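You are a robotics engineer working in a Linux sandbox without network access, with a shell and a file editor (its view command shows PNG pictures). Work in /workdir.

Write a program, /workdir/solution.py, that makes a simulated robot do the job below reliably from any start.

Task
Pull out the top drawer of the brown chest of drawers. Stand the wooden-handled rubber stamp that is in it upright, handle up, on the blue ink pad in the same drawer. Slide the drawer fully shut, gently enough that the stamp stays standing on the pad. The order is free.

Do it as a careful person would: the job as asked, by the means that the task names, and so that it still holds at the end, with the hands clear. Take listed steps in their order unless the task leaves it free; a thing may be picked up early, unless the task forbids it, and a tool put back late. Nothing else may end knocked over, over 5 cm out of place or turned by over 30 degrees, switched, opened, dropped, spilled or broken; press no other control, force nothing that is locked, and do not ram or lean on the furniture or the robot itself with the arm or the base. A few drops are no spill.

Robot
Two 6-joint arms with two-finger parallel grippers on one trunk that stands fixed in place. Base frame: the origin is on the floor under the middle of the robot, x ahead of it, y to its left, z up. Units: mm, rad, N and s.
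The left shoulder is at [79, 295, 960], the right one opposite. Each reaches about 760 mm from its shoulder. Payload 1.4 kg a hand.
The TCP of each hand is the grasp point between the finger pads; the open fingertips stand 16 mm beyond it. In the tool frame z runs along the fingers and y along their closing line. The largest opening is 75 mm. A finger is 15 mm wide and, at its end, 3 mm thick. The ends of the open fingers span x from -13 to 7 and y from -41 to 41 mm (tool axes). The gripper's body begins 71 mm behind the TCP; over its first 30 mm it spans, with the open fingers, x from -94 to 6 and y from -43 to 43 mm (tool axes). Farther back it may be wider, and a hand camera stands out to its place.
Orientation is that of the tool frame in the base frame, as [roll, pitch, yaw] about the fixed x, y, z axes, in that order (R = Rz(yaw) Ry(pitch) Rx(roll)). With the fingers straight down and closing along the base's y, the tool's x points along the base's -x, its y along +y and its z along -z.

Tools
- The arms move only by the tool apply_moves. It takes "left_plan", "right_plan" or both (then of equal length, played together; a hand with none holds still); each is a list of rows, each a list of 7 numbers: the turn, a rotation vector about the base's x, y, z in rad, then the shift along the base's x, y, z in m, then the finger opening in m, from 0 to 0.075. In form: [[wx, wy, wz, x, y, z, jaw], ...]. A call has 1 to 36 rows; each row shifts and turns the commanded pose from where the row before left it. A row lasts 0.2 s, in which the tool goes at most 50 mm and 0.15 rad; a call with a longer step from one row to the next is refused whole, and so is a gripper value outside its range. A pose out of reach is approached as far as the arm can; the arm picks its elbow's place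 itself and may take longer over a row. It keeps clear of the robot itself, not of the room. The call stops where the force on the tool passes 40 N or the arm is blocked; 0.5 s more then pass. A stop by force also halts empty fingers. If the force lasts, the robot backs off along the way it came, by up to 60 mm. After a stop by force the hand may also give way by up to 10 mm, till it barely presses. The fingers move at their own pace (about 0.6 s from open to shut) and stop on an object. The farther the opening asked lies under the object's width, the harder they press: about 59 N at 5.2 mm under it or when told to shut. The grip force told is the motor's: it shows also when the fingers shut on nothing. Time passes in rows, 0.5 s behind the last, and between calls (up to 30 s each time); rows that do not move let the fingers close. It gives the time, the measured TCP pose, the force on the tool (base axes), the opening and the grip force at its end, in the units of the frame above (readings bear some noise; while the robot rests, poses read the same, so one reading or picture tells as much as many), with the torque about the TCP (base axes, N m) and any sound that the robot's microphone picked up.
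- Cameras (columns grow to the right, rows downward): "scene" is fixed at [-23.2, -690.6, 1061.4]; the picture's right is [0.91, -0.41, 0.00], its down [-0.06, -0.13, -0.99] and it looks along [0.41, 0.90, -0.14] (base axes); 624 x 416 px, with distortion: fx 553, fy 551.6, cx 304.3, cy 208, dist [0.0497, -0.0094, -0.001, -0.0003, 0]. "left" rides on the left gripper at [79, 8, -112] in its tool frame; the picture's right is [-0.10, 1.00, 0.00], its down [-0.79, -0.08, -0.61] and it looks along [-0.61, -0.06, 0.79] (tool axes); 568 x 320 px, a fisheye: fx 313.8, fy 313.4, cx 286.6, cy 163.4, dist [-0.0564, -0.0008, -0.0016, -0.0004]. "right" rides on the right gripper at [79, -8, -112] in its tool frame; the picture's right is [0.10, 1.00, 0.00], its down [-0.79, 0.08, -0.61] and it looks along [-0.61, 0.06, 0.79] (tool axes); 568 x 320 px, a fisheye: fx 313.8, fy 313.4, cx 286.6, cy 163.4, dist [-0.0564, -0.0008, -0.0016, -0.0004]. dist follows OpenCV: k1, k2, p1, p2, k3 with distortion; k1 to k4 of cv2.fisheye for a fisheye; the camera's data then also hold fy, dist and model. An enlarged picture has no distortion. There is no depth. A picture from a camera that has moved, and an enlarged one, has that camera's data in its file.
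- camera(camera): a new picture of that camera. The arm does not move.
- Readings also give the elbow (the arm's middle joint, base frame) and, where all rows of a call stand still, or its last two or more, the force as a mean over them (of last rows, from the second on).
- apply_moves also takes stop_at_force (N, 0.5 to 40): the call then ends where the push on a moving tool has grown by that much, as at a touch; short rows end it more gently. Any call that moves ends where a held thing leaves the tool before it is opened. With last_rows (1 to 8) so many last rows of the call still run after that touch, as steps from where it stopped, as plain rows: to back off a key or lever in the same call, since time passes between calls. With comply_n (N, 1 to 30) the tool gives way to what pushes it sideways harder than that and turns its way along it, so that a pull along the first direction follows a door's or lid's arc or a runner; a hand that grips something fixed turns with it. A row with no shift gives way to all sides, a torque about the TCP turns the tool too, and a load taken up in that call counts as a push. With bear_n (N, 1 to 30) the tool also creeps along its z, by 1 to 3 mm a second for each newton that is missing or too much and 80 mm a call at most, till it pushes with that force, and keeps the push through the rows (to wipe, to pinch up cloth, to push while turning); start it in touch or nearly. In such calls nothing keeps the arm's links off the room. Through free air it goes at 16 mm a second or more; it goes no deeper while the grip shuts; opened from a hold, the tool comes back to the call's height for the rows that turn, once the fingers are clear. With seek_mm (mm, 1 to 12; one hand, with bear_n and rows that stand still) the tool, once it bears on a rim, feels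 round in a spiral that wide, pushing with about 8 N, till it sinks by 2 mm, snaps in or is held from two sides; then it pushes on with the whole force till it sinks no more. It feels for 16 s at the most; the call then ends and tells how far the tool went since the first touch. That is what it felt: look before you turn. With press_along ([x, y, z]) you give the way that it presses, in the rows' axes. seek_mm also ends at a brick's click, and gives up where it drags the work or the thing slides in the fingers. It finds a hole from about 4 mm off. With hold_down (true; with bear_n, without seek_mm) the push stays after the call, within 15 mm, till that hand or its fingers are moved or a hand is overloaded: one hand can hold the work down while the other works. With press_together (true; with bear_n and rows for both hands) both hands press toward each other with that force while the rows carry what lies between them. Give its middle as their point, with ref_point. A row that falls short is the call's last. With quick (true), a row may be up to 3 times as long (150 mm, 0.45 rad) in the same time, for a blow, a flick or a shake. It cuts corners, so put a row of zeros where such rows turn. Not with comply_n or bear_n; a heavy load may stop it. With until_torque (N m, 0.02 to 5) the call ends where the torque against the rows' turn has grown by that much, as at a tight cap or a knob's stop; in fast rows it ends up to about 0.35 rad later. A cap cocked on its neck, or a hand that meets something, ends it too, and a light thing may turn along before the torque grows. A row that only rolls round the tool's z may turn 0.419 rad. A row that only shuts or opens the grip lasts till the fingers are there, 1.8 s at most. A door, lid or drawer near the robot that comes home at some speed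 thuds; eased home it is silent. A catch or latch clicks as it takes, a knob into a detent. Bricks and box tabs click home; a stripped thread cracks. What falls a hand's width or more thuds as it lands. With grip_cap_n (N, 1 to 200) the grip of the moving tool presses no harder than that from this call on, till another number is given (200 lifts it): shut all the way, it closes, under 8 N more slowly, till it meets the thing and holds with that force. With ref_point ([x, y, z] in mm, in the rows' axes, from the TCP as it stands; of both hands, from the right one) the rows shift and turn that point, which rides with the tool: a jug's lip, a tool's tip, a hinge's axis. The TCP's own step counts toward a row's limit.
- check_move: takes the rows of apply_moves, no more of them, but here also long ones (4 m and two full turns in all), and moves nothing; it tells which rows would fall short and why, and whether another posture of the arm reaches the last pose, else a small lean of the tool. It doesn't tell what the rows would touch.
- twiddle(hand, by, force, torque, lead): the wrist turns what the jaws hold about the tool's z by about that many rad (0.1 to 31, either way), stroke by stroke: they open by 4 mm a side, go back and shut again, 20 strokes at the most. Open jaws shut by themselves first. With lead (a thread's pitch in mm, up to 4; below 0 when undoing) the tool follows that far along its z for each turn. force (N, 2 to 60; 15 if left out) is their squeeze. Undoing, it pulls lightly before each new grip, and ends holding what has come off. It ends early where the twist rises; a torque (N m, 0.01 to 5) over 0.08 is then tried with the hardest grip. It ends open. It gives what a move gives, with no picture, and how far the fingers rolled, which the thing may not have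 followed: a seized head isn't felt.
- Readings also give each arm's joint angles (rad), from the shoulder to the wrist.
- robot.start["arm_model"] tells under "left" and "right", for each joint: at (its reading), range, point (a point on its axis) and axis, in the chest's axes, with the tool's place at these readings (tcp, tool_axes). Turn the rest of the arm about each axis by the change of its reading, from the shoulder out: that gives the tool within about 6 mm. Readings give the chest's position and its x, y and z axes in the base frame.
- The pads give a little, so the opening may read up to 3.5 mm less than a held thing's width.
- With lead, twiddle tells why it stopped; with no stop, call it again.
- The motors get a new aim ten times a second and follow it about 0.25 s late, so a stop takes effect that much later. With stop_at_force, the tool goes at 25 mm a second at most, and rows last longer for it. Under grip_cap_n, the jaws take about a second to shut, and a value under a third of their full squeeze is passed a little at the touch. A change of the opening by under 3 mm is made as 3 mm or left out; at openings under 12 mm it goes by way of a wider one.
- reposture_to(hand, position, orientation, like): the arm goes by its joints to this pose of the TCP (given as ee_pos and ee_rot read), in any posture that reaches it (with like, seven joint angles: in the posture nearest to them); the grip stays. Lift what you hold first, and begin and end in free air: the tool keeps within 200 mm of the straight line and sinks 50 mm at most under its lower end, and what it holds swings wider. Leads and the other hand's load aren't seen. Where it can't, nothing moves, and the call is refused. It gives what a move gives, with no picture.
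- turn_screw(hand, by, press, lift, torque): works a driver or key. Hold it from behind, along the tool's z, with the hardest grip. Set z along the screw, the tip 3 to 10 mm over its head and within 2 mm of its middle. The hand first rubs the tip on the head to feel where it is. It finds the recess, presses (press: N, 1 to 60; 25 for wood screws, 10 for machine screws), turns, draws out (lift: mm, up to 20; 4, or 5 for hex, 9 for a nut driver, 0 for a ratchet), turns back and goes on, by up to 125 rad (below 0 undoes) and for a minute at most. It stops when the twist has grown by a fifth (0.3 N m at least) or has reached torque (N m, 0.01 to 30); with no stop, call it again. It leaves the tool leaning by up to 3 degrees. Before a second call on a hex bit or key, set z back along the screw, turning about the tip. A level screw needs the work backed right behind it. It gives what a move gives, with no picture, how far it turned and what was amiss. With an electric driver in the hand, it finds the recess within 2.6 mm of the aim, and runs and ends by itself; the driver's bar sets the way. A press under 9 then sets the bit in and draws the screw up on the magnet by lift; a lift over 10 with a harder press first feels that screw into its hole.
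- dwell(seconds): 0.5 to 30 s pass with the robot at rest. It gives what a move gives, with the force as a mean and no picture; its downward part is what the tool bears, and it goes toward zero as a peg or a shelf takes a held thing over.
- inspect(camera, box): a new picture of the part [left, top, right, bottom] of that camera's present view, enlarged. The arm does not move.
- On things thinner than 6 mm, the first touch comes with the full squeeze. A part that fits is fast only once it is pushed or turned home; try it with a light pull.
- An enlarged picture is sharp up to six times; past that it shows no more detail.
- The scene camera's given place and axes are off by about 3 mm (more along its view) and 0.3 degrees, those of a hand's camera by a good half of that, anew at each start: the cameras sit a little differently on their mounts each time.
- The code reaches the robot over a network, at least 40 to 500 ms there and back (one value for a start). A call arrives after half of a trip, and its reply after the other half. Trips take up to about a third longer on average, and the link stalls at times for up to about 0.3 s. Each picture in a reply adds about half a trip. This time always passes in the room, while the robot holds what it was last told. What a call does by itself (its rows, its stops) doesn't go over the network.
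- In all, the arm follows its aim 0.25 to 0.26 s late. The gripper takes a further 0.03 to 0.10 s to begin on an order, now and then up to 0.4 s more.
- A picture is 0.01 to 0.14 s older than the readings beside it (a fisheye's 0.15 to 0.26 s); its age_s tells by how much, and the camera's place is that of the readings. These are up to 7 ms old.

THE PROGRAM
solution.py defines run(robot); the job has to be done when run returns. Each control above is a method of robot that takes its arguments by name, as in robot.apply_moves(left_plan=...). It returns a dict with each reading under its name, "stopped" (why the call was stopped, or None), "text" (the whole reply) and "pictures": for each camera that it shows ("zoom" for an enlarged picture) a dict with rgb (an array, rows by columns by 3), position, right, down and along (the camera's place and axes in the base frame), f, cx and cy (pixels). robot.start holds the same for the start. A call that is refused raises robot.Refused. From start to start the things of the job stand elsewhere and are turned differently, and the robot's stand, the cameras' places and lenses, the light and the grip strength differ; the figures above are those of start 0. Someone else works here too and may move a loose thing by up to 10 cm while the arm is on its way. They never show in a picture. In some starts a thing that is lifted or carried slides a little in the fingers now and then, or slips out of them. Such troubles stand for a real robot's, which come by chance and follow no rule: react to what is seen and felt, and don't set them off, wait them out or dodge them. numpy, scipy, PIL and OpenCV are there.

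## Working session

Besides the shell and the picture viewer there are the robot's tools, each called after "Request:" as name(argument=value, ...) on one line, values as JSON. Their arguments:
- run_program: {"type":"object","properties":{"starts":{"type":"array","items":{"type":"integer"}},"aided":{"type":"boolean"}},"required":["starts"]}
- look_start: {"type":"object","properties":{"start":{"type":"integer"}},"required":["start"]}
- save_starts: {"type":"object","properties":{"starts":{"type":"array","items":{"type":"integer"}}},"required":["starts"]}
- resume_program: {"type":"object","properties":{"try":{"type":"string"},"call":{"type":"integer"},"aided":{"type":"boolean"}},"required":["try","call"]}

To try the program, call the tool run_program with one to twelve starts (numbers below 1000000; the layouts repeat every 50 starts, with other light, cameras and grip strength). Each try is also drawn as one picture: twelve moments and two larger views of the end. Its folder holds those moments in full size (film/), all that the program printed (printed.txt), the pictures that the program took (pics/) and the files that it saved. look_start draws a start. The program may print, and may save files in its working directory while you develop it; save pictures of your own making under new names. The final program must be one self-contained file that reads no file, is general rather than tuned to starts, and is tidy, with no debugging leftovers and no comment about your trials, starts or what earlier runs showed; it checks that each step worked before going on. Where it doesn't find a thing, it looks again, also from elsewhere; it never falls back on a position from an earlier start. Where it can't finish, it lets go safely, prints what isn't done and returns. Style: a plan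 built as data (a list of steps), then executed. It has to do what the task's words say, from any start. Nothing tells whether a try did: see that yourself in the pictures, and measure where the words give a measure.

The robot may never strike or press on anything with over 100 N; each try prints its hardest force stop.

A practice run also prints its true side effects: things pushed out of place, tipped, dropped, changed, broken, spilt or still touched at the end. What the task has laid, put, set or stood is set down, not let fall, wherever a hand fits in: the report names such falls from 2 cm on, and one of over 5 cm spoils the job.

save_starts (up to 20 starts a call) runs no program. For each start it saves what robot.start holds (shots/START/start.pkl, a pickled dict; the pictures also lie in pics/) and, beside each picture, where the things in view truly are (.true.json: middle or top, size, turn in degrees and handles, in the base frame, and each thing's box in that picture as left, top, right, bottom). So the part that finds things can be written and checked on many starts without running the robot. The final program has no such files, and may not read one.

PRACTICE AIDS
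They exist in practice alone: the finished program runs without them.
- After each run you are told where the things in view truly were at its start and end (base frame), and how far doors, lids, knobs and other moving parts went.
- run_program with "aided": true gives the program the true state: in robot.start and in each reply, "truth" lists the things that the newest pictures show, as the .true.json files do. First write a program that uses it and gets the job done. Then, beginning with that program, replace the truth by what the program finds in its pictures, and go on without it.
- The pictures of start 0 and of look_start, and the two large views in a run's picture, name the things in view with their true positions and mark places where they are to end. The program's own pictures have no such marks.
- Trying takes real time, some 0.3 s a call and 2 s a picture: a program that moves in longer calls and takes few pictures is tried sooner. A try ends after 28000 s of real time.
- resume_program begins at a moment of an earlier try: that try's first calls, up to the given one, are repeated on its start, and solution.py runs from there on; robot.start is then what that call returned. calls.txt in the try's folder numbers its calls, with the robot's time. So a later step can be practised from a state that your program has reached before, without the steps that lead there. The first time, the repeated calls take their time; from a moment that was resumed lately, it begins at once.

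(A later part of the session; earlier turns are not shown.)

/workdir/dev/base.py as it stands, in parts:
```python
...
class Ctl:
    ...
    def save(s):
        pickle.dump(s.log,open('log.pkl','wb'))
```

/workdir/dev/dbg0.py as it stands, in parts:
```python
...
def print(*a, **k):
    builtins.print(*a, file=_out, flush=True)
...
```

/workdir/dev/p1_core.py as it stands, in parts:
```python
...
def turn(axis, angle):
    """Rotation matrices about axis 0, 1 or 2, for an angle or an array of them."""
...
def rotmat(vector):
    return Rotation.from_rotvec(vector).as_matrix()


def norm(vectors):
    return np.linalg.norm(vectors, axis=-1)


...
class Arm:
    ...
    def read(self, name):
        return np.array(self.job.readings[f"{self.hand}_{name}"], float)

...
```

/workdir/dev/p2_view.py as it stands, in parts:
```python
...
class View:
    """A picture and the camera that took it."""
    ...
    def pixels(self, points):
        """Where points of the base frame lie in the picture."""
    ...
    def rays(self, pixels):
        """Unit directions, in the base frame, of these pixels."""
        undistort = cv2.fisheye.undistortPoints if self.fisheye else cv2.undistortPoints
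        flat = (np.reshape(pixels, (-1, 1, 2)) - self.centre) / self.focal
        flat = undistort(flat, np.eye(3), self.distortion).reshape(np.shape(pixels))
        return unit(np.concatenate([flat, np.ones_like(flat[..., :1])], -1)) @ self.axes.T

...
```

Request:
run_program(starts=[0,1,4,5,8,13], aided=true)

```text
start 0: the program ran to its end; ended at 42 s after 20 calls; force stops 0; side effects: chest drawer4 is still touched; picture: runs/013_start0/film.png
truly, at the start (base frame, mm): top chest drawer middle [755.0, 0.0, 810.0], slid to 0.0 (shut 0.0, open 343.0); heel strap middle [650.0, 190.0, 1015.0], turned to 0.0 degrees (shut 0.0, open 150.0); heel strap middle [650.0, 280.0, 1015.0], turned to 0.0 degrees (shut 0.0, open 150.0); left finished sandal middle [701.0, 191.0, 991.0], turned 0.0 degrees; right finished sandal middle [701.0, 279.0, 991.0], turned 0.0 degrees
truly, at the end (base frame, mm): top chest drawer middle [607.0, 0.0, 810.0], slid to 147.4 (shut 0.0, open 343.0); size stamp middle [541.0, -146.0, 808.0], turned -48.0 degrees; ink pad middle [650.0, 28.0, 777.0], turned -155.0 degrees; tape measure middle [581.0, -281.0, 803.0], turned -70.0 degrees; marker pen middle [680.0, -270.0, 959.0], turned -80.0 degrees; index card middle [720.0, -80.0, 951.0], turned -90.0 degrees; kitchen scale tare button middle [784.0, -335.0, 969.0], slid to -0.0 (shut 0.0, open 2.0); heel strap middle [650.0, 190.0, 1015.0], turned to 0.0 degrees (shut 0.0, open 150.0); kitchen scale middle [870.0, -280.0, 959.0], turned -90.0 degrees; left finished sandal middle [701.0, 191.0, 991.0], turned 0.0 degrees; second chest drawer middle [754.0, 0.0, 604.0], slid to 0.0 (shut 0.0, open 343.0); heel strap middle [650.0, 280.0, 1015.0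], turned to 0.0 degrees (shut 0.0, open 150.0)
truly, parts that move: top chest drawer slides from 0 (shut) to 343 (open) mm: 0 at the start, 0 to 147.4 on the way, 147.4 at the end; heel strap turns from 0 (shut) to 150 (open) degrees: 0 at the start, 0 to 0 on the way, 0 at the end; heel strap turns from 0 (shut) to 150 (open) degrees: 0 at the start, 0 to 0 on the way, 0 at the end; second chest drawer slides from 0 (shut) to 343 (open) mm: 0 at the start, 0 to 0 on the way, 0 at the end; kitchen scale tare button slides from 0 (shut) to 2 (open) mm: -0 at the start, -0 to -0 on the way, -0 at the end

start 1: the program ran to its end; ended at 123 s after 69 calls; force stops 1, the hardest at 40 N; side effects: chest drawer4 is still touched; picture: runs/013_start1/film.png
truly, at the start (base frame, mm): top chest drawer middle [805.0, -50.0, 810.0], slid to 0.0 (shut 0.0, open 343.0); heel strap middle [700.0, 230.0, 1015.0], turned to 0.0 degrees (shut 0.0, open 150.0); heel strap middle [700.0, 140.0, 1015.0], turned to 0.0 degrees (shut 0.0, open 150.0); right finished sandal middle [751.0, 229.0, 991.0], turned 0.0 degrees; left finished sandal middle [751.0, 141.0, 991.0], turned 0.0 degrees
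truly, at the end (base frame, mm): top chest drawer middle [805.0, -50.0, 810.0], slid to -0.0 (shut 0.0, open 343.0); size stamp middle [724.0, 87.0, 808.0], turned -162.0 degrees; ink pad middle [891.0, 166.0, 777.0], turned 136.0 degrees; left finished sandal middle [751.0, 141.0, 991.0], turned 0.0 degrees; heel strap middle [700.0, 140.0, 1015.0], turned to 0.0 degrees (shut 0.0, open 150.0); right finished sandal middle [751.0, 229.0, 991.0], turned 0.0 degrees; tape measure middle [779.0, -140.0, 803.0], turned -70.0 degrees; heel strap middle [700.0, 230.0, 1015.0], turned to 0.0 degrees (shut 0.0, open 150.0); index card middle [770.0, -130.0, 951.0], turned -90.0 degrees; second chest drawer middle [804.0, -50.0, 604.0], slid to 0.0 (shut 0.0, open 343.0); sandal box middle [950.0, 200.0, 991.0], turned 180.0 degrees; box lid middle [950.0, 200.0, 1022.0], turned 180.0 degrees
truly, parts that move: top chest drawer slides from 0 (shut) to 343 (open) mm: 0 at the start, 0 to 323.1 on the way, -0 at the end; heel strap turns from 0 (shut) to 150 (open) degrees: 0 at the start, 0 to 0 on the way, 0 at the end; heel strap turns from 0 (shut) to 150 (open) degrees: 0 at the start, 0 to 0 on the way, 0 at the end; second chest drawer slides from 0 (shut) to 343 (open) mm: 0 at the start, 0 to 0 on the way, 0 at the end; heel strap turns from 0 (shut) to 150 (open) degrees: 0 at the start, 0 to 0 on the way, 0 at the end

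start 4: the program ran to its end; ended at 63 s after 33 calls; force stops 0; side effects: none; picture: runs/013_start4/film.png
truly, at the start (base frame, mm): top chest drawer middle [710.0, -710.0, 810.0], slid to 0.0 (shut 0.0, open 343.0); marker pen middle [467.0, -849.0, 959.0], turned -125.0 degrees
truly, at the end (base frame, mm): top chest drawer middle [483.0, -483.0, 810.0], slid to 322.4 (shut 0.0, open 343.0); size stamp middle [499.0, -474.0, 808.0], turned -118.0 degrees; ink pad middle [737.0, -474.0, 777.0], turned 140.0 degrees; heel strap middle [770.0, -502.0, 1015.0], turned to 0.0 degrees (shut 0.0, open 150.0); left finished sandal middle [807.0, -537.0, 991.0], turned -45.0 degrees; heel strap middle [834.0, -438.0, 1015.0], turned to 0.0 degrees (shut 0.0, open 150.0); index card middle [629.0, -742.0, 951.0], turned -135.0 degrees; tape measure middle [374.0, -728.0, 803.0], turned -115.0 degrees; right finished sandal middle [869.0, -475.0, 991.0], turned -45.0 degrees; marker pen middle [467.0, -849.0, 959.0], turned -125.0 degrees
truly, parts that move: top chest drawer slides from 0 (shut) to 343 (open) mm: 0 at the start, 0 to 322.4 on the way, 322.4 at the end; heel strap turns from 0 (shut) to 150 (open) degrees: 0 at the start, 0 to 0 on the way, 0 at the end; heel strap turns from 0 (shut) to 150 (open) degrees: 0 at the start, 0 to 0 on the way, 0 at the end; second chest drawer slides from 0 (shut) to 343 (open) mm: 0 at the start, 0 to 0 on the way, 0 at the end; heel strap turns from 0 (shut) to 150 (open) degrees: 0 at the start, 0 to 0 on the way, 0 at the end

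start 5: the program ran to its end; ended at 41 s after 23 calls; force stops 0; side effects: none; picture: runs/013_start5/film.png
truly, at the start (base frame, mm): top chest drawer middle [710.0, -215.0, 810.0], slid to 0.0 (shut 0.0, open 343.0); marker pen middle [467.0, -354.0, 959.0], turned -125.0 degrees; index card middle [629.0, -247.0, 951.0], turned -135.0 degrees; kitchen scale tare button middle [494.0, -473.0, 969.0], slid to -0.0 (shut 0.0, open 2.0)
truly, at the end (base frame, mm): top chest drawer middle [557.0, -62.0, 810.0], slid to 216.7 (shut 0.0, open 343.0); size stamp middle [630.0, -248.0, 808.0], turned -125.0 degrees; ink pad middle [715.0, -55.0, 777.0], turned 98.0 degrees; marker pen middle [467.0, -354.0, 959.0], turned -125.0 degrees; index card middle [629.0, -247.0, 951.0], turned -135.0 degrees; tape measure middle [500.0, -359.0, 803.0], turned -115.0 degrees; kitchen scale tare button middle [494.0, -473.0, 969.0], slid to -0.0 (shut 0.0, open 2.0); kitchen scale middle [594.0, -495.0, 959.0], turned -135.0 degrees; heel strap middle [770.0, -7.0, 1015.0], turned to 0.0 degrees (shut 0.0, open 150.0); left finished sandal middle [807.0, -42.0, 991.0], turned -45.0 degrees
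truly, parts that move: top chest drawer slides from 0 (shut) to 343 (open) mm: 0 at the start, 0 to 216.7 on the way, 216.7 at the end; kitchen scale tare button slides from 0 (shut) to 2 (open) mm: -0 at the start, -0 to -0 on the way, -0 at the end; heel strap turns from 0 (shut) to 150 (open) degrees: 0 at the start, 0 to 0 on the way, 0 at the end; heel strap turns from 0 (shut) to 150 (open) degrees: 0 at the start, 0 to 0 on the way, 0 at the end; second chest drawer slides from 0 (shut) to 343 (open) mm: 0 at the start, 0 to 0 on the way, 0 at the end; heel strap turns from 0 (shut) to 150 (open) degrees: 0 at the start, 0 to 0 on the way, 0 at the end

start 8: the program ran to its end; ended at 135 s after 69 calls; force stops 1, the hardest at 40 N; side effects: chest drawer4 is still touched; picture: runs/013_start8/film.png
truly, at the start (base frame, mm): top chest drawer middle [705.0, -50.0, 810.0], slid to 0.0 (shut 0.0, open 343.0); heel strap middle [600.0, 140.0, 1015.0], turned to 0.0 degrees (shut 0.0, open 150.0); heel strap middle [600.0, 230.0, 1015.0], turned to 0.0 degrees (shut 0.0, open 150.0); left finished sandal middle [650.0, 141.0, 991.0], turned 0.0 degrees; right finished sandal middle [650.0, 229.0, 991.0], turned 0.0 degrees; index card middle [670.0, -130.0, 951.0], turned -90.0 degrees
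truly, at the end (base frame, mm): top chest drawer middle [705.0, -50.0, 810.0], slid to -0.0 (shut 0.0, open 343.0); size stamp middle [701.0, -36.0, 808.0], turned -133.0 degrees; ink pad middle [765.0, 113.0, 777.0], turned 68.0 degrees; tape measure middle [679.0, -158.0, 803.0], turned -70.0 degrees; index card middle [670.0, -130.0, 951.0], turned -90.0 degrees; marker pen middle [630.0, -320.0, 959.0], turned -80.0 degrees; second chest drawer middle [704.0, -50.0, 604.0], slid to 0.0 (shut 0.0, open 343.0); left finished sandal middle [650.0, 141.0, 991.0], turned 0.0 degrees; kitchen scale middle [820.0, -330.0, 959.0], turned -90.0 degrees; heel strap middle [600.0, 140.0, 1015.0], turned to 0.0 degrees (shut 0.0, open 150.0); right finished sandal middle [650.0, 229.0, 991.0], turned 0.0 degrees; heel strap middle [600.0, 230.0, 1015.0], turned to 0.0 degrees (shut 0.0, open 150.0)
truly, parts that move: top chest drawer slides from 0 (shut) to 343 (open) mm: 0 at the start, 0 to 326.5 on the way, -0 at the end; heel strap turns from 0 (shut) to 150 (open) degrees: 0 at the start, 0 to 0 on the way, 0 at the end; heel strap turns from 0 (shut) to 150 (open) degrees: 0 at the start, 0 to 0 on the way, 0 at the end; second chest drawer slides from 0 (shut) to 343 (open) mm: 0 at the start, 0 to 0 on the way, 0 at the end; kitchen scale tare button slides from 0 (shut) to 2 (open) mm: -0 at the start, -0 to -0 on the way, -0 at the end; heel strap turns from 0 (shut) to 150 (open) degrees: 0 at the start, 0 to 0 on the way, 0 at the end

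start 13: the program ran to its end; ended at 147 s after 76 calls; force stops 0; side effects: none; picture: runs/013_start13/film.png
truly, at the start (base frame, mm): top chest drawer middle [705.0, -100.0, 810.0], slid to 0.0 (shut 0.0, open 343.0); heel strap middle [600.0, 180.0, 1015.0], turned to 0.0 degrees (shut 0.0, open 150.0); heel strap middle [600.0, 90.0, 1015.0], turned to 0.0 degrees (shut 0.0, open 150.0); right finished sandal middle [651.0, 179.0, 991.0], turned 0.0 degrees; left finished sandal middle [651.0, 91.0, 991.0], turned 0.0 degrees; index card middle [670.0, -180.0, 951.0], turned -90.0 degrees
truly, at the end (base frame, mm): top chest drawer middle [705.0, -100.0, 810.0], slid to -0.0 (shut 0.0, open 343.0); ink pad middle [787.0, 90.0, 777.0], turned 75.0 degrees; heel strap middle [600.0, 180.0, 1015.0], turned to 0.0 degrees (shut 0.0, open 150.0); marker pen middle [630.0, -370.0, 959.0], turned -80.0 degrees; heel strap middle [600.0, 90.0, 1015.0], turned to 0.0 degrees (shut 0.0, open 150.0)
truly, parts that move: top chest drawer slides from 0 (shut) to 343 (open) mm: 0 at the start, 0 to 322.6 on the way, -0 at the end; heel strap turns from 0 (shut) to 150 (open) degrees: 0 at the start, 0 to 0 on the way, 0 at the end; heel strap turns from 0 (shut) to 150 (open) degrees: 0 at the start, 0 to 0 on the way, 0 at the end; second chest drawer slides from 0 (shut) to 343 (open) mm: 0 at the start, 0 to 0 on the way, 0 at the end; kitchen scale tare button slides from 0 (shut) to 2 (open) mm: -0 at the start, -0 to -0 on the way, -0 at the end
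```

```bash
cd /workdir; tail -n 22 runs/013_start0/out.txt | cut -c1-230; for s in 1 8 13; do echo; grep -A40 "hold face" runs/013_start$s/out.txt | grep -v "^   *File\|\^\^" | cut -c1-250; done; tail -n 8 runs/013_start4/out.txt | cut -c1-200
```

```text
slide 153 152.1 force 12.3 give 3.57 [15.2 -0.6  0.9] [ 0.5  0.3 -0.3] [ 0.  -0.4 -2.9]
  11 t=24 l send/follow/relax/move_drawer n=6 at [436.5 198.9 829.6] off [ 3.5 -0.5  2.8] [-0.5 -0.7  0.4] F [ 3.1 -0.6 -2.9] w 34.1  
  12 t=25 l send/grip/move_drawer/run n=2 at [435.4 199.  827.8] off [ 2.4 -0.4  1. ] [-0.3 -0.2  0.4] F [ 1.4 -1.5 -2.1] w 74.9  
  13 t=27 l send/glide/move_drawer/run n=3 at [378.2 200.  823.1] off [ 0.2  0.6 -3.7] [ 0.6  0.8 -0.3] F [ 2.9 -0.1 -2.9] w 74.9  
  14 camera look/move_drawer/run/<module> [('top ches', 147.4)]
hold rim right [  41.5 -160.   892. ] [-0.   0.3 -0.9] 334.0
  15 t=31 l send/follow/park/travel n=15 at [ 226.9  299.6 1066.6] off [ 1.3 -0.4 -2. ] [0.2 0.4 0. ] F [-0.7 -2.1 -1.7] w 74.9  
  16 t=35 r send/follow/travel/take_drawer n=16 at [ 477.1 -163.5  963.5] off [-0.8 -3.5  1.5] [-0.2 -0.1 -0. ] F [-7.8 -0.1 -1.4] w 74.9  
  17 t=36 r send/settle/take_drawer/move_drawer n=2 at [ 477.6 -160.4  962.7] off [-0.3 -0.4  0.7] [-0.2 -0.   0. ] F [-3.9 -1.1 -0.6] w 74.9  
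  18 t=39 r send/glide/take_drawer/move_drawer n=9 at [ 480.1 -159.6  896.3] off [2.2 0.4 4.3] [-0.1 -0.7 -0. ] F [-4.7  0.   1.4] w 74.9  
  19 t=40 r send/settle/take_drawer/move_drawer n=2 at [ 477.  -159.1  889.6] off [-0.9  0.9 -2.4] [ 0.2  0.2 -0. ] F [ 1.  -0.9  0.8] w 74.9  
  20 t=42 r send/grip/take_drawer/move_drawer n=2 at [ 487.3 -157.6  891.1] off [ 9.4  2.4 -0.9] [ 0.4 -3.   0.6] F [2.1 0.1 0. ] w 51.6  
Traceback (most recent call last):
  File "solution.py", line 651, in run
    job.move_drawer(job.chest.free_travel())
    ~~~~~~~~~~~~~~~^^^^^^^^^^^^^^^^^^^^^^^^^
  File "solution.py", line 585, in move_drawer
    origin = self.take_drawer(hold)
  File "solution.py", line 542, in take_drawer
    raise Trouble("the fingers missed the drawer")
<run_path>.Trouble: the fingers missed the drawer


hold face right [  9. 120. 830.] [ 1.   0.  -0.3] 0.0
  62 t=106 l send/follow/park/travel n=16 at [ 226.8  299.3 1070.9] off [ 1.2 -0.7  2.3] [-0.2  0.1  0.2] F [ 3.2 -2.4  4.7] w 74.5  
  63 t=110 r send/follow/travel/take_drawer n=19 at [456.1  69.2 829.9] off [ 1.4 -0.8 -0.1] [-0.3  0.3  0.1] F [-1.6 -3.   2.4] w 0.0  
  64 t=112 r send/glide/take_drawer/move_drawer n=5 at [489.5  70.  834.2] off [-0.2  0.   4.2] [ 0.6 -0.4 -0.4] F [-5.  -5.   2.7] w 0.0  
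  65 t=115 r send/follow/slide/slide_to n=13 at [533.9  65.6 835.5] off [44.2 -4.4  5.5] [-1.1 -0.3 -1.2] F [-17.7  -8.6   3.5] w 0.0  
slide 104 110.1 force 9.0 give 2.87 [-17.7  -8.6   3.5] [-1.1 -0.3 -1.2] [ 0.  -4.4  5.5]
  66 t=118 r send/follow/slide/slide_to n=9 at [582.8  65.1 835.9] off [93.1 -4.9  5.9] [-0.8 -0.5 -1.5] F [-16.2  -6.    2.2] w 0.0  
slide 60 61.2 force 11.0 give 2.91 [-16.2  -6.    2.2] [-0.8 -0.5 -1.5] [ 0.  -4.9  5.9]
  67 t=120 r send/follow/slide/slide_to n=9 at [632.8  64.5 836.5] off [143.1  -5.5   6.5] [-0.6 -0.3 -1.6] F [-18.5  -6.    2.8] w 0.0  
slide 11 11.2 force 11.4 give 2.91 [-18.5  -6.    2.8] [-0.6 -0.3 -1.6] [ 0.  -5.5  6.5]
  68 t=121 r send/follow/slide/slide_to n=3 at [644.   64.2 836.4] off [154.3  -5.8   6.4] [-0.4 -0.3 -1.6] F [-20.   -7.1   3.7] w 0.0  
slide 0 0.0 force 11.4 give 2.89 [-20.   -7.1   3.7] [-0.4 -0.3 -1.6] [ 0.  -5.8  6.4]
  69 t=123 r send/follow/slide/press_home n=3 at [644.9  59.3 831.2] off [155.2 -10.7   1.2] [-5.2  2.8 -3. ] F [-2.8 -1.7  0.8] w 0.0 stopped in row 3 (right hand): the force on the tool passed its limit at 40 N (the readings are from after the stop
Traceback (most recent call last):
<run_path>.Trouble: the right arm was stopped (stopped in row 3 (right hand): the force on the tool passed its limit at 40 N (the readings are from after the stop); the commanded pose is now the measured one)


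hold face left [   9. -120.  830.] [ 1.   0.  -0.3] 0.0
  62 t=122 l send/follow/travel/take_drawer n=27 at [ 392.6 -171.1  838.1] off [ 2.1 -1.1  8.1] [-0.4 -0.  -0.3] F [-0.1  0.5  2.5] w 0.0  
  63 t=123 l send/settle/take_drawer/move_drawer n=2 at [ 390.4 -170.   830.1] off [-0.1  0.   0.1] [-0.2  0.  -0.3] F [ 0.8 -0.5  1.6] w 0.0  
  64 t=124 l send/glide/take_drawer/move_drawer n=5 at [ 421.5 -167.4  826.2] off [-4.   2.6 -3.8] [ 0.4 -0.1  0.4] F [-3.2  4.5  2. ] w 0.0  
  65 t=128 l send/follow/slide/slide_to n=14 at [ 467.  -162.7  831.5] off [41.5  7.3  1.5] [ 3.1 -0.2  1.2] F [-11.6  -1.4   1.2] w 0.0  
slide 68 77.0 force 9.0 give 3.5 [-11.6  -1.4   1.2] [ 3.1 -0.2  1.2] [0.  7.3 1.5]
  66 t=130 l send/follow/slide/slide_to n=9 at [ 514.  -162.1  831.2] off [88.5  7.9  1.2] [ 1.8 -0.1  1.5] F [-17.4   8.9   1. ] w 0.0  
slide 27 30.0 force 11.4 give 3.54 [-17.4   8.9   1. ] [ 1.8 -0.1  1.5] [0.  7.9 1.2]
  67 t=132 l send/follow/slide/slide_to n=6 at [ 544.  -161.7  830.8] off [118.5   8.3   0.8] [ 1.1 -0.5  1.6] F [-19.8  11.8   0.7] w 0.0  
slide 0 0.0 force 12.3 give 3.56 [-19.8  11.8   0.7] [ 1.1 -0.5  1.6] [0.  8.3 0.8]
  68 t=134 l send/follow/slide/press_home n=3 at [ 553.2 -161.4  831.1] off [127.7   8.6   1.1] [2.4 0.2 1.5] F [-22.3  11.2   3.2] w 0.0  [('heard', 'click')]
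slide -16 -9.2 force 12.3 give 3.56 [-22.3  11.2   3.2] [2.4 0.2 1.5] [0.  8.6 1.1]
  69 t=135 l send/follow/slide/press_home n=4 at [ 548.9 -157.8  825.9] off [123.4  12.2  -4.1] [6.8 1.5 2. ] F [-3.7  1.6  0.7] w 0.0 stopped in row 4 (left hand): the force on the tool passed its limit at 40 N (the readings are from after the stop)
Traceback (most recent call last):
<run_path>.Trouble: the left arm was stopped (stopped in row 4 (left hand): the force on the tool passed its limit at 40 N (the readings are from after the stop); the commanded pose is now the measured one)


hold face left [  9. -60. 830.] [ 1.   0.  -0.3] 0.0
  64 t=118 r send/follow/park/travel n=14 at [ 228.8 -300.2 1070.3] off [ 3.2 -0.2  1.7] [ 0.  -0.4  0.5] F [1.5 1.8 3.6] w 75.0  
  65 t=124 l send/follow/travel/take_drawer n=25 at [ 389.1 -159.5  833.4] off [0.  0.5 3.4] [-0.   0.3 -0.1] F [-1.5  8.   3.4] w 0.0  
  66 t=125 l send/settle/take_drawer/move_drawer n=2 at [ 389.4 -160.4  831.2] off [ 0.3 -0.4  1.2] [-0.4  0.1 -0.2] F [-0.7  2.3  1.8] w 0.0  
  67 t=127 l send/glide/take_drawer/move_drawer n=5 at [ 422.1 -159.1  830.6] off [-2.   0.9  0.6] [-0.1 -0.2  0. ] F [-3.2  5.1  2.1] w 0.0  
  68 t=130 l send/follow/slide/slide_to n=13 at [ 465.2 -155.3  831. ] off [41.1  4.7  1. ] [ 2.4 -0.1  0.7] F [-18.5  12.    3.4] w 0.0  
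slide 70 78.8 force 9.0 give 3.4 [-18.5  12.    3.4] [ 2.4 -0.1  0.7] [0.  4.7 1. ]
  69 t=133 l send/follow/slide/slide_to n=9 at [ 511.  -154.5  831.8] off [86.9  5.5  1.8] [1.1 0.  1.2] F [-18.2   7.8   0.8] w 0.0  
slide 29 33.0 force 11.6 give 3.45 [-18.2   7.8   0.8] [1.1 0.  1.2] [0.  5.5 1.8]
  70 t=135 l send/follow/slide/slide_to n=6 at [ 543.1 -153.8  832. ] off [119.    6.2   2. ] [ 0.9 -0.   1.4] F [-19.1   8.3   1.3] w 0.0  [('heard', 'click')]
slide 0 0.9 force 12.8 give 3.48 [-19.1   8.3   1.3] [ 0.9 -0.   1.4] [0.  6.2 2. ]
  71 t=136 l send/follow/slide/press_home n=3 at [ 544.4 -153.4  832.1] off [120.3   6.6   2.1] [4.5 0.7 2.1] F [-24.8   8.1   4.8] w 0.0  
slide -15 -0.4 force 13.1 give 3.48 [-24.8   8.1   4.8] [4.5 0.7 2.1] [0.  6.6 2.1]
home True
  72 t=138 l send/follow/relax/move_drawer n=7 at [ 539.3 -157.3  830.5] off [-5.1 -3.9 -1.6] [ 0.2 -0.  -0.3] F [ 2.9 -5.7 -1.1] w 0.0  
  73 t=139 l send/grip/move_drawer/run n=2 at [ 539.3 -157.3  830.4] off [-5.1 -3.9 -1.7] [ 0.2  0.1 -0.3] F [ 0.6 -3.  -1. ] w 0.0  
  74 t=140 l send/glide/move_drawer/run n=2 at [ 508.1 -149.3  823. ] off [-1.3  4.1 -9.1] [1.2 0.7 0.4] F [ 6.1 -9.5 -4.2] w 0.0  
  75 camera look/move_drawer/run/<module> [('top ches', -0.0), ('size sta', [741.0, -139.0, 808.0]), ('ink pad', [787.0, 90.0, 777.0])]
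  76 t=147 l send/follow/park/run n=24 at [ 228.6  300.5 1070.4] off [3.  0.5 1.8] [-0.1 -0.5  0.3] F [ 0.1 -2.3  1.6] w 0.0  
  File "solution.py", line 665, in run
    arm, tcp, rot, shown = job.best_viewpoint(pts, P[None], (dist,))
                           ~~~~~~~~~~~~~~~~~~^^^^^^^^^^^^^^^^^^^^^^^
  File "solution.py", line 619, in best_viewpoint
    return max(options, key=lambda option: option[0])[1:]
           ~~~^^^^^^^^^^^^^^^^^^^^^^^^^^^^^^^^^^^^^^^
ValueError: max() iterable argument is empty
```

```bash
cd /workdir; ls runs/013_start0/film runs/013_start0/pics; python3 - <<'E'
import pickle
L=pickle.load(open('runs/013_start0/log.pkl','rb'))
print(L[-1][1]['text'][:1500])
E
```

```text
runs/013_start0/film:
00_0s.png
01_6s.png
02_6s.png
03_12s.png
04_18s.png
05_24s.png
06_24s.png
07_31s.png
08_36s.png
09_42s.png
10_42s.png
11_42s.png

runs/013_start0/pics:
000_left.json
000_left.png
000_right.json
000_right.png
000_scene.json
000_scene.png
005_left.json
005_left.png
018_left.json
018_left.png
clock: 41.5
left_ee_pos: [226.9, 299.6, 1066.6]
left_ee_rot: [3.138, 0.485, 3.14]
left_force: [0.1, -1.9, -1.7]
left_mean force: [0.06, -1.59, -1.76]
left_torque: [0.02, -0.09, 0.06]
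left_grip_width: 74.9
left_grasp_force: 0.0
left_joint angles: [0.007, -0.593, 0.0, 1.906, 1.344, 1.578, 0.005]
left_elbow: [-68.1, 301.0, 1178.8]
right_ee_pos: [487.3, -157.6, 891.1]
right_ee_rot: [3.086, -0.356, 1.601]
right_force: [2.1, 0.1, 0.0]
right_mean force: [1.86, -0.65, 0.13]
right_torque: [0.06, 1.65, 1.25]
right_grip_width: 51.6
right_grasp_force: 59.3
right_joint angles: [0.103, 0.625, 0.0, 1.464, 0.967, 1.22, 1.669]
right_elbow: [233.1, -282.1, 1173.9]
right joints allow a turn about the tool's z of: [0.349, -3.84]
chest position: [0.3, 0.1, 960.0]
chest axes: [[1.0, 0.0, -0.0003], [0.0, 1.0, 0.0], [0.0003, 0.0, 1.0]]
```

View /workdir/runs/013_start0/film.png

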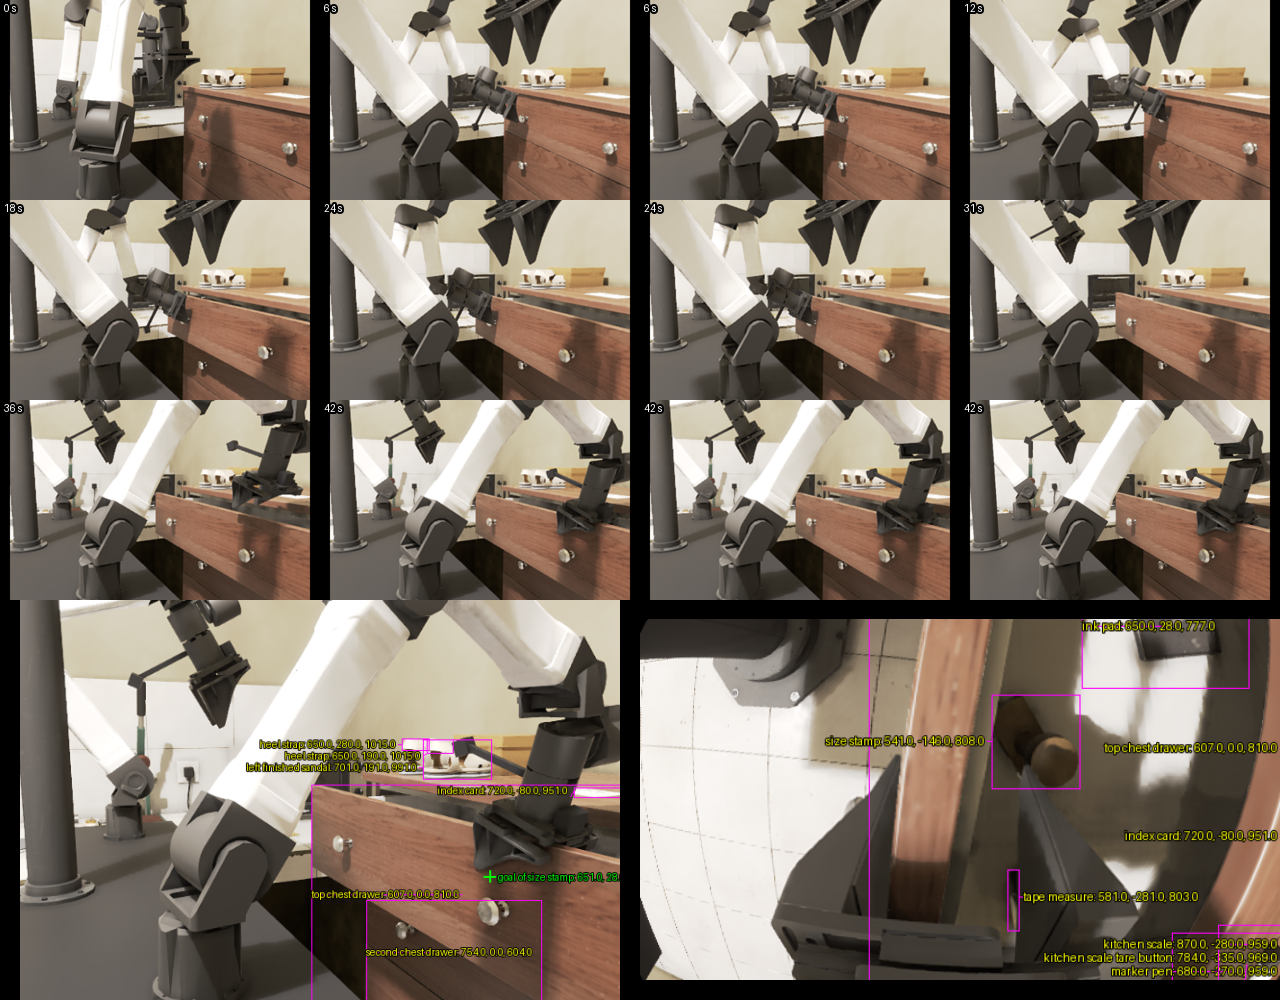

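```bash
cd /workdir; ls runs/013_start{1,8,13,4,5}/pics/*zoom*.png; python3 - <<'E'
from PIL import Image
import glob
fs=sorted(glob.glob('runs/013_start*/pics/*zoom*.png'))
ims=[Image.open(f).convert('RGB') for f in fs]; print([i.size for i in ims])
w,h=ims[0].size
W=Image.new('RGB',(470*4,340*4))
for j,im in enumerate(ims[:16]): W.paste(im.rotate(180).resize((470,int(470*im.size[1]/im.size[0]))),((j%4)*470,(j//4)*340))
W.save('pics/m.png')
E
```

```text
runs/013_start1/pics/048_zoom.png
runs/013_start1/pics/051_zoom.png
runs/013_start1/pics/055_zoom.png
runs/013_start1/pics/058_zoom.png
runs/013_start13/pics/050_zoom.png
runs/013_start13/pics/053_zoom.png
runs/013_start13/pics/057_zoom.png
runs/013_start13/pics/060_zoom.png
runs/013_start4/pics/039_zoom.png
runs/013_start4/pics/042_zoom.png
runs/013_start8/pics/047_zoom.png
runs/013_start8/pics/050_zoom.png
runs/013_start8/pics/054_zoom.png
runs/013_start8/pics/057_zoom.png
[(568, 568), (568, 568), (568, 568), (568, 568), (568, 568), (568, 568), (568, 568), (568, 568), (568, 568), (568, 568), (568, 568), (568, 568), (568, 568), (568, 568)]ls: cannot access 'runs/013_start5/pics/*zoom*.png': No such file or directory
```

View /workdir/pics/m.png

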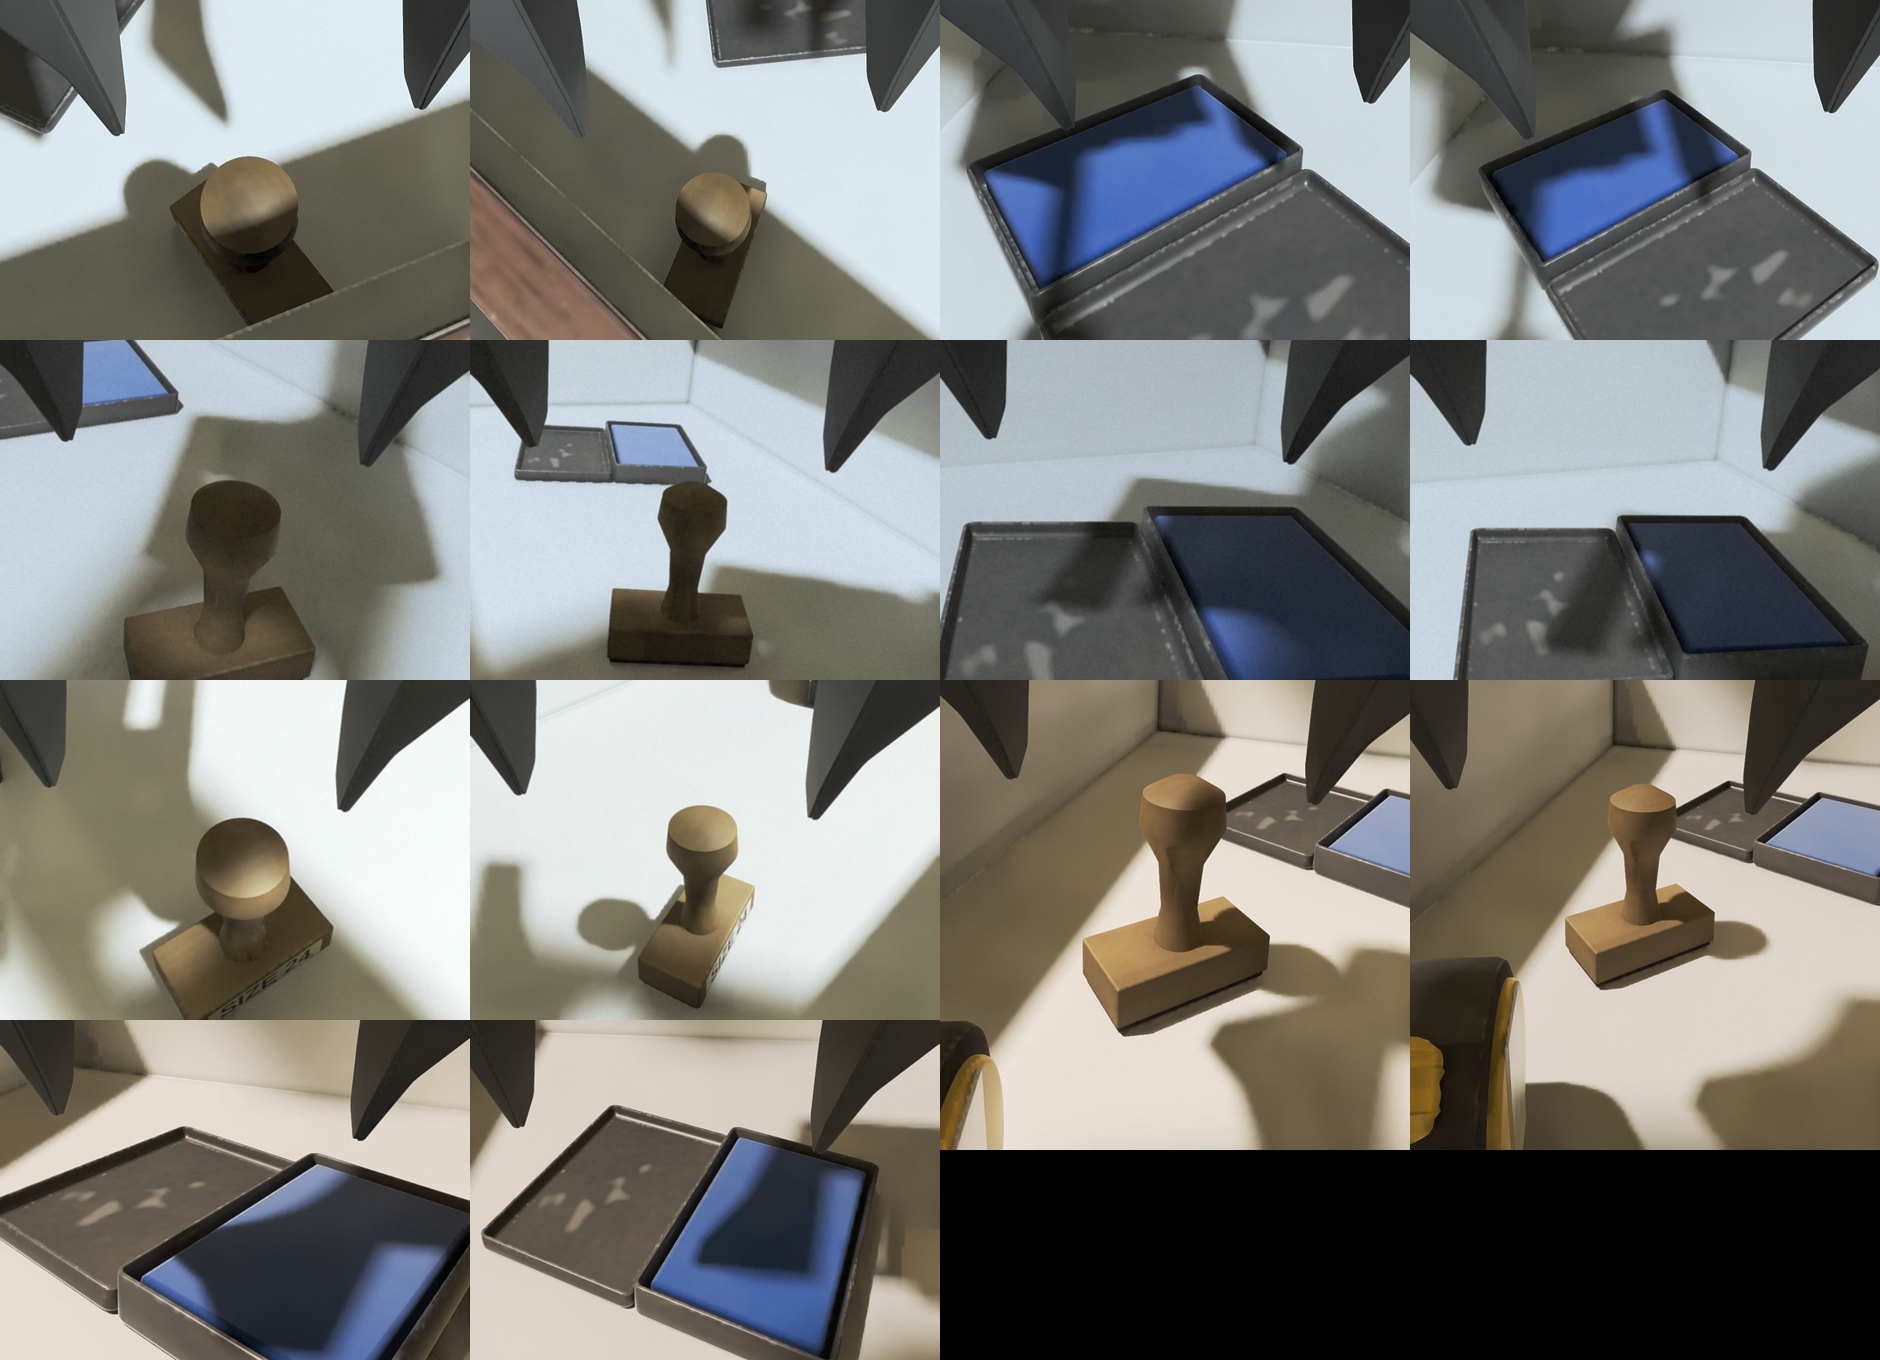

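```bash
cd /workdir/dev; cat > lib.py <<'E'
import pickle,sys,glob,json
src=''.join(open('/workdir/dev/'+f).read() for f in ('p1_core.py','p2_view.py'))
exec(src)
from PIL import Image
np.set_printoptions(precision=2,suppress=True,linewidth=170)
def pose(r,h): return np.array(r[h+'_ee_pos']),Rotation.from_euler('xyz',r[h+'_ee_rot']).as_matrix()
E
cat > t11.py <<'E'
from lib import *
L=pickle.load(open('../runs/013_start8/log.pkl','rb'))
Z=[(i,r) for i,(t,r,_) in enumerate(L) if 'zoom' in r.get('pictures',{})]
for i,r in Z:
    print(i,[t for t in r['truth'] if t['name'] in('size stamp','ink pad')], {k:v for k,v in r['pictures']['zoom'].items() if k!='rgb'})
W=np.hstack([cv2.resize(Z[k][1]['pictures']['zoom']['rgb'],None,fx=1.5,fy=1.5,interpolation=cv2.INTER_CUBIC) for k in (0,3)])
Image.fromarray(W).save('../pics/m.png')
E
python3 t11.py
```

```text
36 [{'name': 'size stamp', 'centre': [375.0, -36.0, 808.0], 'size': [62.0, 30.0, 78.0], 'yaw': -133.0, 'tilt': 0, 'foot_top_z': [769.0, 847.0]}, {'name': 'ink pad', 'centre': [439.0, 113.0, 777.0], 'size': [110.0, 144.0, 16.0], 'yaw': 68.0, 'tilt': 0, 'foot_top_z': [769.0, 785.0]}] {'position': array([ 422.2, -204.3,  913.2]), 'right': array([-0.94, -0.32, -0.07]), 'down': array([-0.14,  0.19,  0.97]), 'along': array([-0.3 ,  0.93, -0.22]), 'f': 678.4, 'cx': 297.1, 'cy': 519.2, 'age_s': 0.198}
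39 [{'name': 'size stamp', 'centre': [375.0, -36.0, 808.0], 'size': [62.0, 30.0, 78.0], 'yaw': -133.0, 'tilt': 0, 'foot_top_z': [769.0, 847.0]}, {'name': 'ink pad', 'centre': [439.0, 113.0, 777.0], 'size': [110.0, 144.0, 16.0], 'yaw': 68.0, 'tilt': 0, 'foot_top_z': [769.0, 785.0]}] {'position': array([ 431.4, -253.4,  930.4]), 'right': array([-0.94, -0.33, -0.04]), 'down': array([-0.11,  0.2 ,  0.97]), 'along': array([-0.32,  0.92, -0.22]), 'f': 675.2, 'cx': 334.9, 'cy': 506.6, 'age_s': 0.19}
42 [{'name': 'size stamp', 'centre': [375.0, -36.0, 808.0], 'size': [62.0, 30.0, 78.0], 'yaw': -133.0, 'tilt': 0, 'foot_top_z': [769.0, 847.0]}, {'name': 'ink pad', 'centre': [439.0, 113.0, 777.0], 'size': [110.0, 144.0, 16.0], 'yaw': 68.0, 'tilt': 0, 'foot_top_z': [769.0, 785.0]}] {'position': array([484.6, -54.2, 880.7]), 'right': array([-0.94, -0.33, -0.06]), 'down': array([-0.13,  0.18,  0.98]), 'along': array([-0.31,  0.93, -0.21]), 'f': 677.7, 'cx': 314.7, 'cy': 523.9, 'age_s': 0.188}
45 [{'name': 'size stamp', 'centre': [375.0, -36.0, 808.0], 'size': [62.0, 30.0, 78.0], 'yaw': -133.0, 'tilt': 0, 'foot_top_z': [769.0, 847.0]}, {'name': 'ink pad', 'centre': [439.0, 113.0, 777.0], 'size': [110.0, 144.0, 16.0], 'yaw': 68.0, 'tilt': 0, 'foot_top_z': [769.0, 785.0]}] {'position': array([440.7, -70.3, 953.2]), 'right': array([-1.  , -0.09, -0.03]), 'down': array([-0.07,  0.46,  0.89]), 'along': array([-0.07,  0.88, -0.46]), 'f': 676.2, 'cx': 326.1, 'cy': 508.3, 'age_s': 0.193}
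```

View /workdir/pics/m.png

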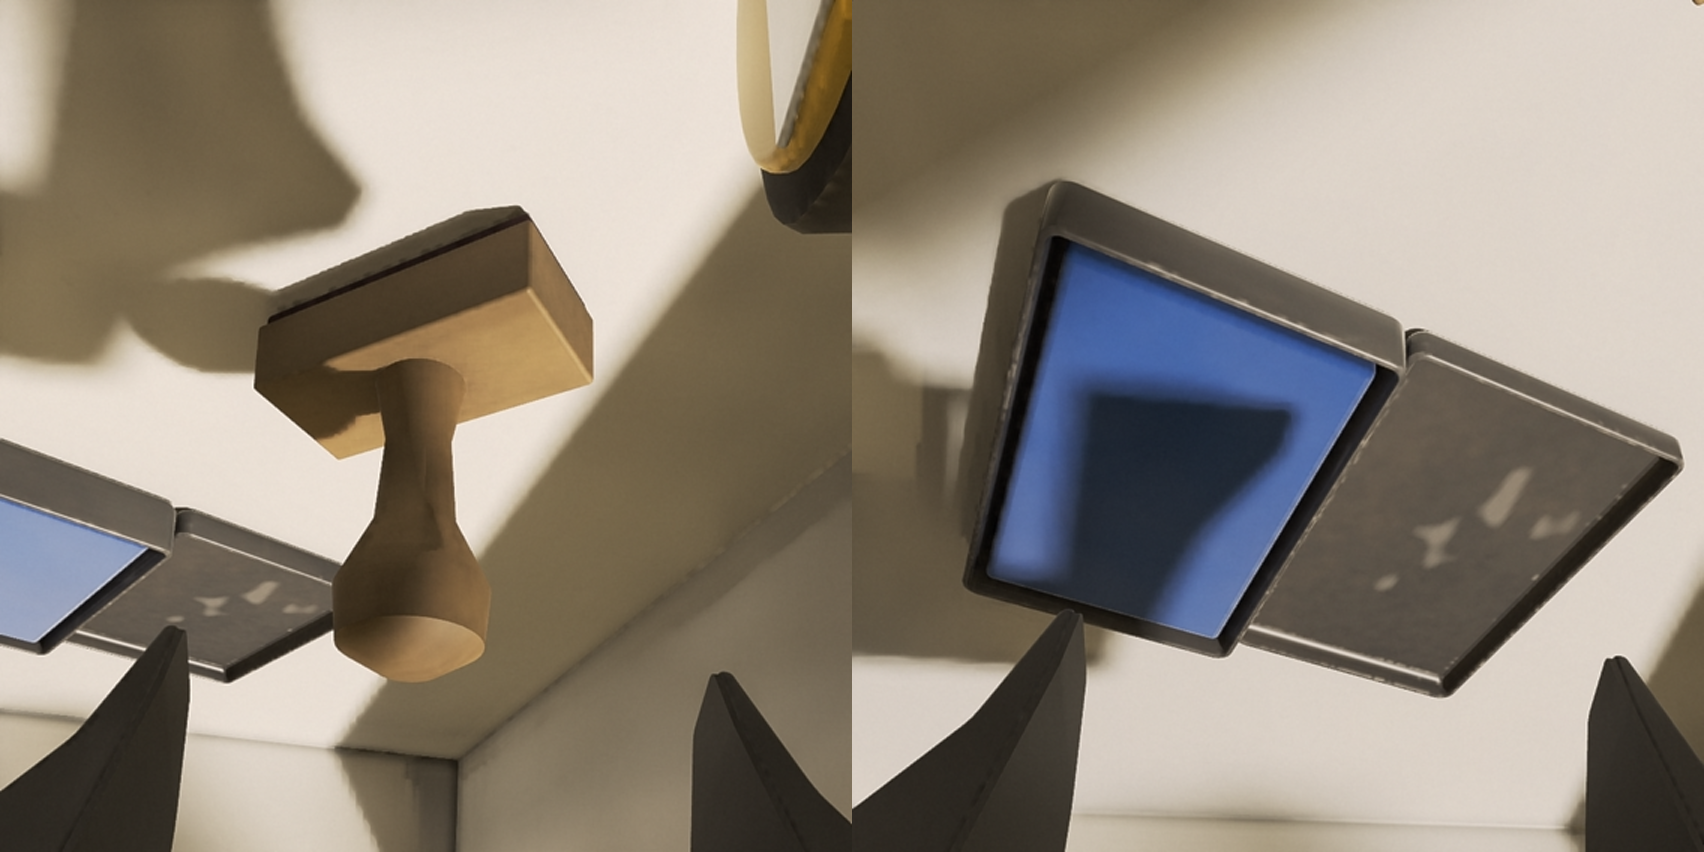

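```bash
cd /workdir/dev; cat > t12.py <<'E'
from lib import *
L=pickle.load(open('../runs/013_start8/log.pkl','rb'))
Z=[r for t,r,_ in L if 'zoom' in r.get('pictures',{})]
v=View(Z[0]['pictures']['zoom'])
px=lambda a,o=0:(np.array(a,float)-[o,0]+.5)/1.5-.5
top=px([(530,288),(593,383),(338,459),(255,386)]); bot=px([(528,220),(593,320),(259,327)])
C=np.array([(31,15),(31,-15),(-31,-15),(-31,15)],float)
prof=px([[(376,372),(466,380)],[(385,428),(453,432)],[(375,516),(456,522)],[(333,578),(490,588)],[(334,626),(487,637)]]); apex=px((408,682))
def f(x):
    R=rotmat(x[:3])@turn(2,np.radians(-133)); p=np.array([375,-36,769.])+x[3:6]
    P=np.r_[np.c_[C,[x[6]]*4],np.c_[C[[0,1,3]],[x[7]]*3],[[0,0,77.5]]]
    return (v.pixels(p+P@R.T)-np.r_[top,bot,[apex]]).ravel()
r=least_squares(lambda x:np.r_[f(x),(x[7]-4)*.3],[0,0,0,0,0,0,20,4]); x=r.x; print(np.degrees(x[:3]),x[3:],r.fun)
R=rotmat(x[:3])@turn(2,np.radians(-133)); p=np.array([375,-36,769.])+x[3:6]
for pr in prof:
    o=[]
    for q in pr:
        d=v.rays(q)@R; e=(v.place-p)@R; t=-(e[:2]@d[:2])/(d[:2]@d[:2]); P=e+t*d; o.append((P[2],norm(P[:2])))
    print(np.mean(o,0),o)
v=View(Z[3]['pictures']['zoom'])
rim=px([(1046,226),(1406,362),(1229,660),(962,584)],852); low=px([(1058,176),(1405,316)],852); felt=px([(990,578),(1217,639)],852)
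def g(x,s):
    R=rotmat(x[:3])@turn(2,np.radians(68)); p=np.array([439+33,113-14,769.])+x[3:6]
    C=np.array([(-55,-x[6]),(-55,x[6]),(55,x[6]),(55,-x[6])])
    P=np.r_[np.c_[C,[16]*4],np.c_[C[:2],[0,0]],[[x[7],-x[6]+55-x[7],x[8]],[x[7],x[6]-55+x[7],x[8]]]]
    return (v.pixels(p+P@R.T)-np.r_[rim,low,felt]).ravel()
r=least_squares(g,[0,0,0,0,0,0,35,51,13],args=(1,)); print(np.degrees(r.x[:3]),r.x[3:],r.fun)
E
python3 t12.py
```

```text
[ 1.8  -1.68  1.68] [ 0.84  9.87  7.69 14.04 -0.24] [-0.8   0.01 -0.19 -0.33  0.72 -0.33 -0.84  0.58  1.2  -0.22 -0.3   0.62  0.05 -0.22  0.19 -0.1  -1.27]
[12.36  9.13] [(np.float64(12.065230663509624), np.float64(9.231403863368756)), (np.float64(12.6583023109213), np.float64(9.033112097375177))]
[24.53  6.8 ] [(np.float64(24.51777202605794), np.float64(6.82958276829115)), (np.float64(24.535714227101607), np.float64(6.762653635426929))]
[44.12  7.91] [(np.float64(43.93978396039063), np.float64(7.871821174802032)), (np.float64(44.294235187921515), np.float64(7.951760923519828))]
[58.05 15.04] [(np.float64(57.85705747772673), np.float64(15.198690348332937)), (np.float64(58.235100640597636), np.float64(14.87804504013037))]
[67.89 14.49] [(np.float64(67.5374239087944), np.float64(14.442306444475443)), (np.float64(68.2387267135578), np.float64(14.52991017132233))]
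[ 3.64 -2.46  2.28] [-0.3  19.68 -0.83 37.45 49.24 15.36] [ 0.38 -2.13  0.39  2.36  0.26 -2.67  1.17  2.66 -0.45 -1.15 -1.61  1.2  -0.07  0.48  0.22 -0.5 ]
```

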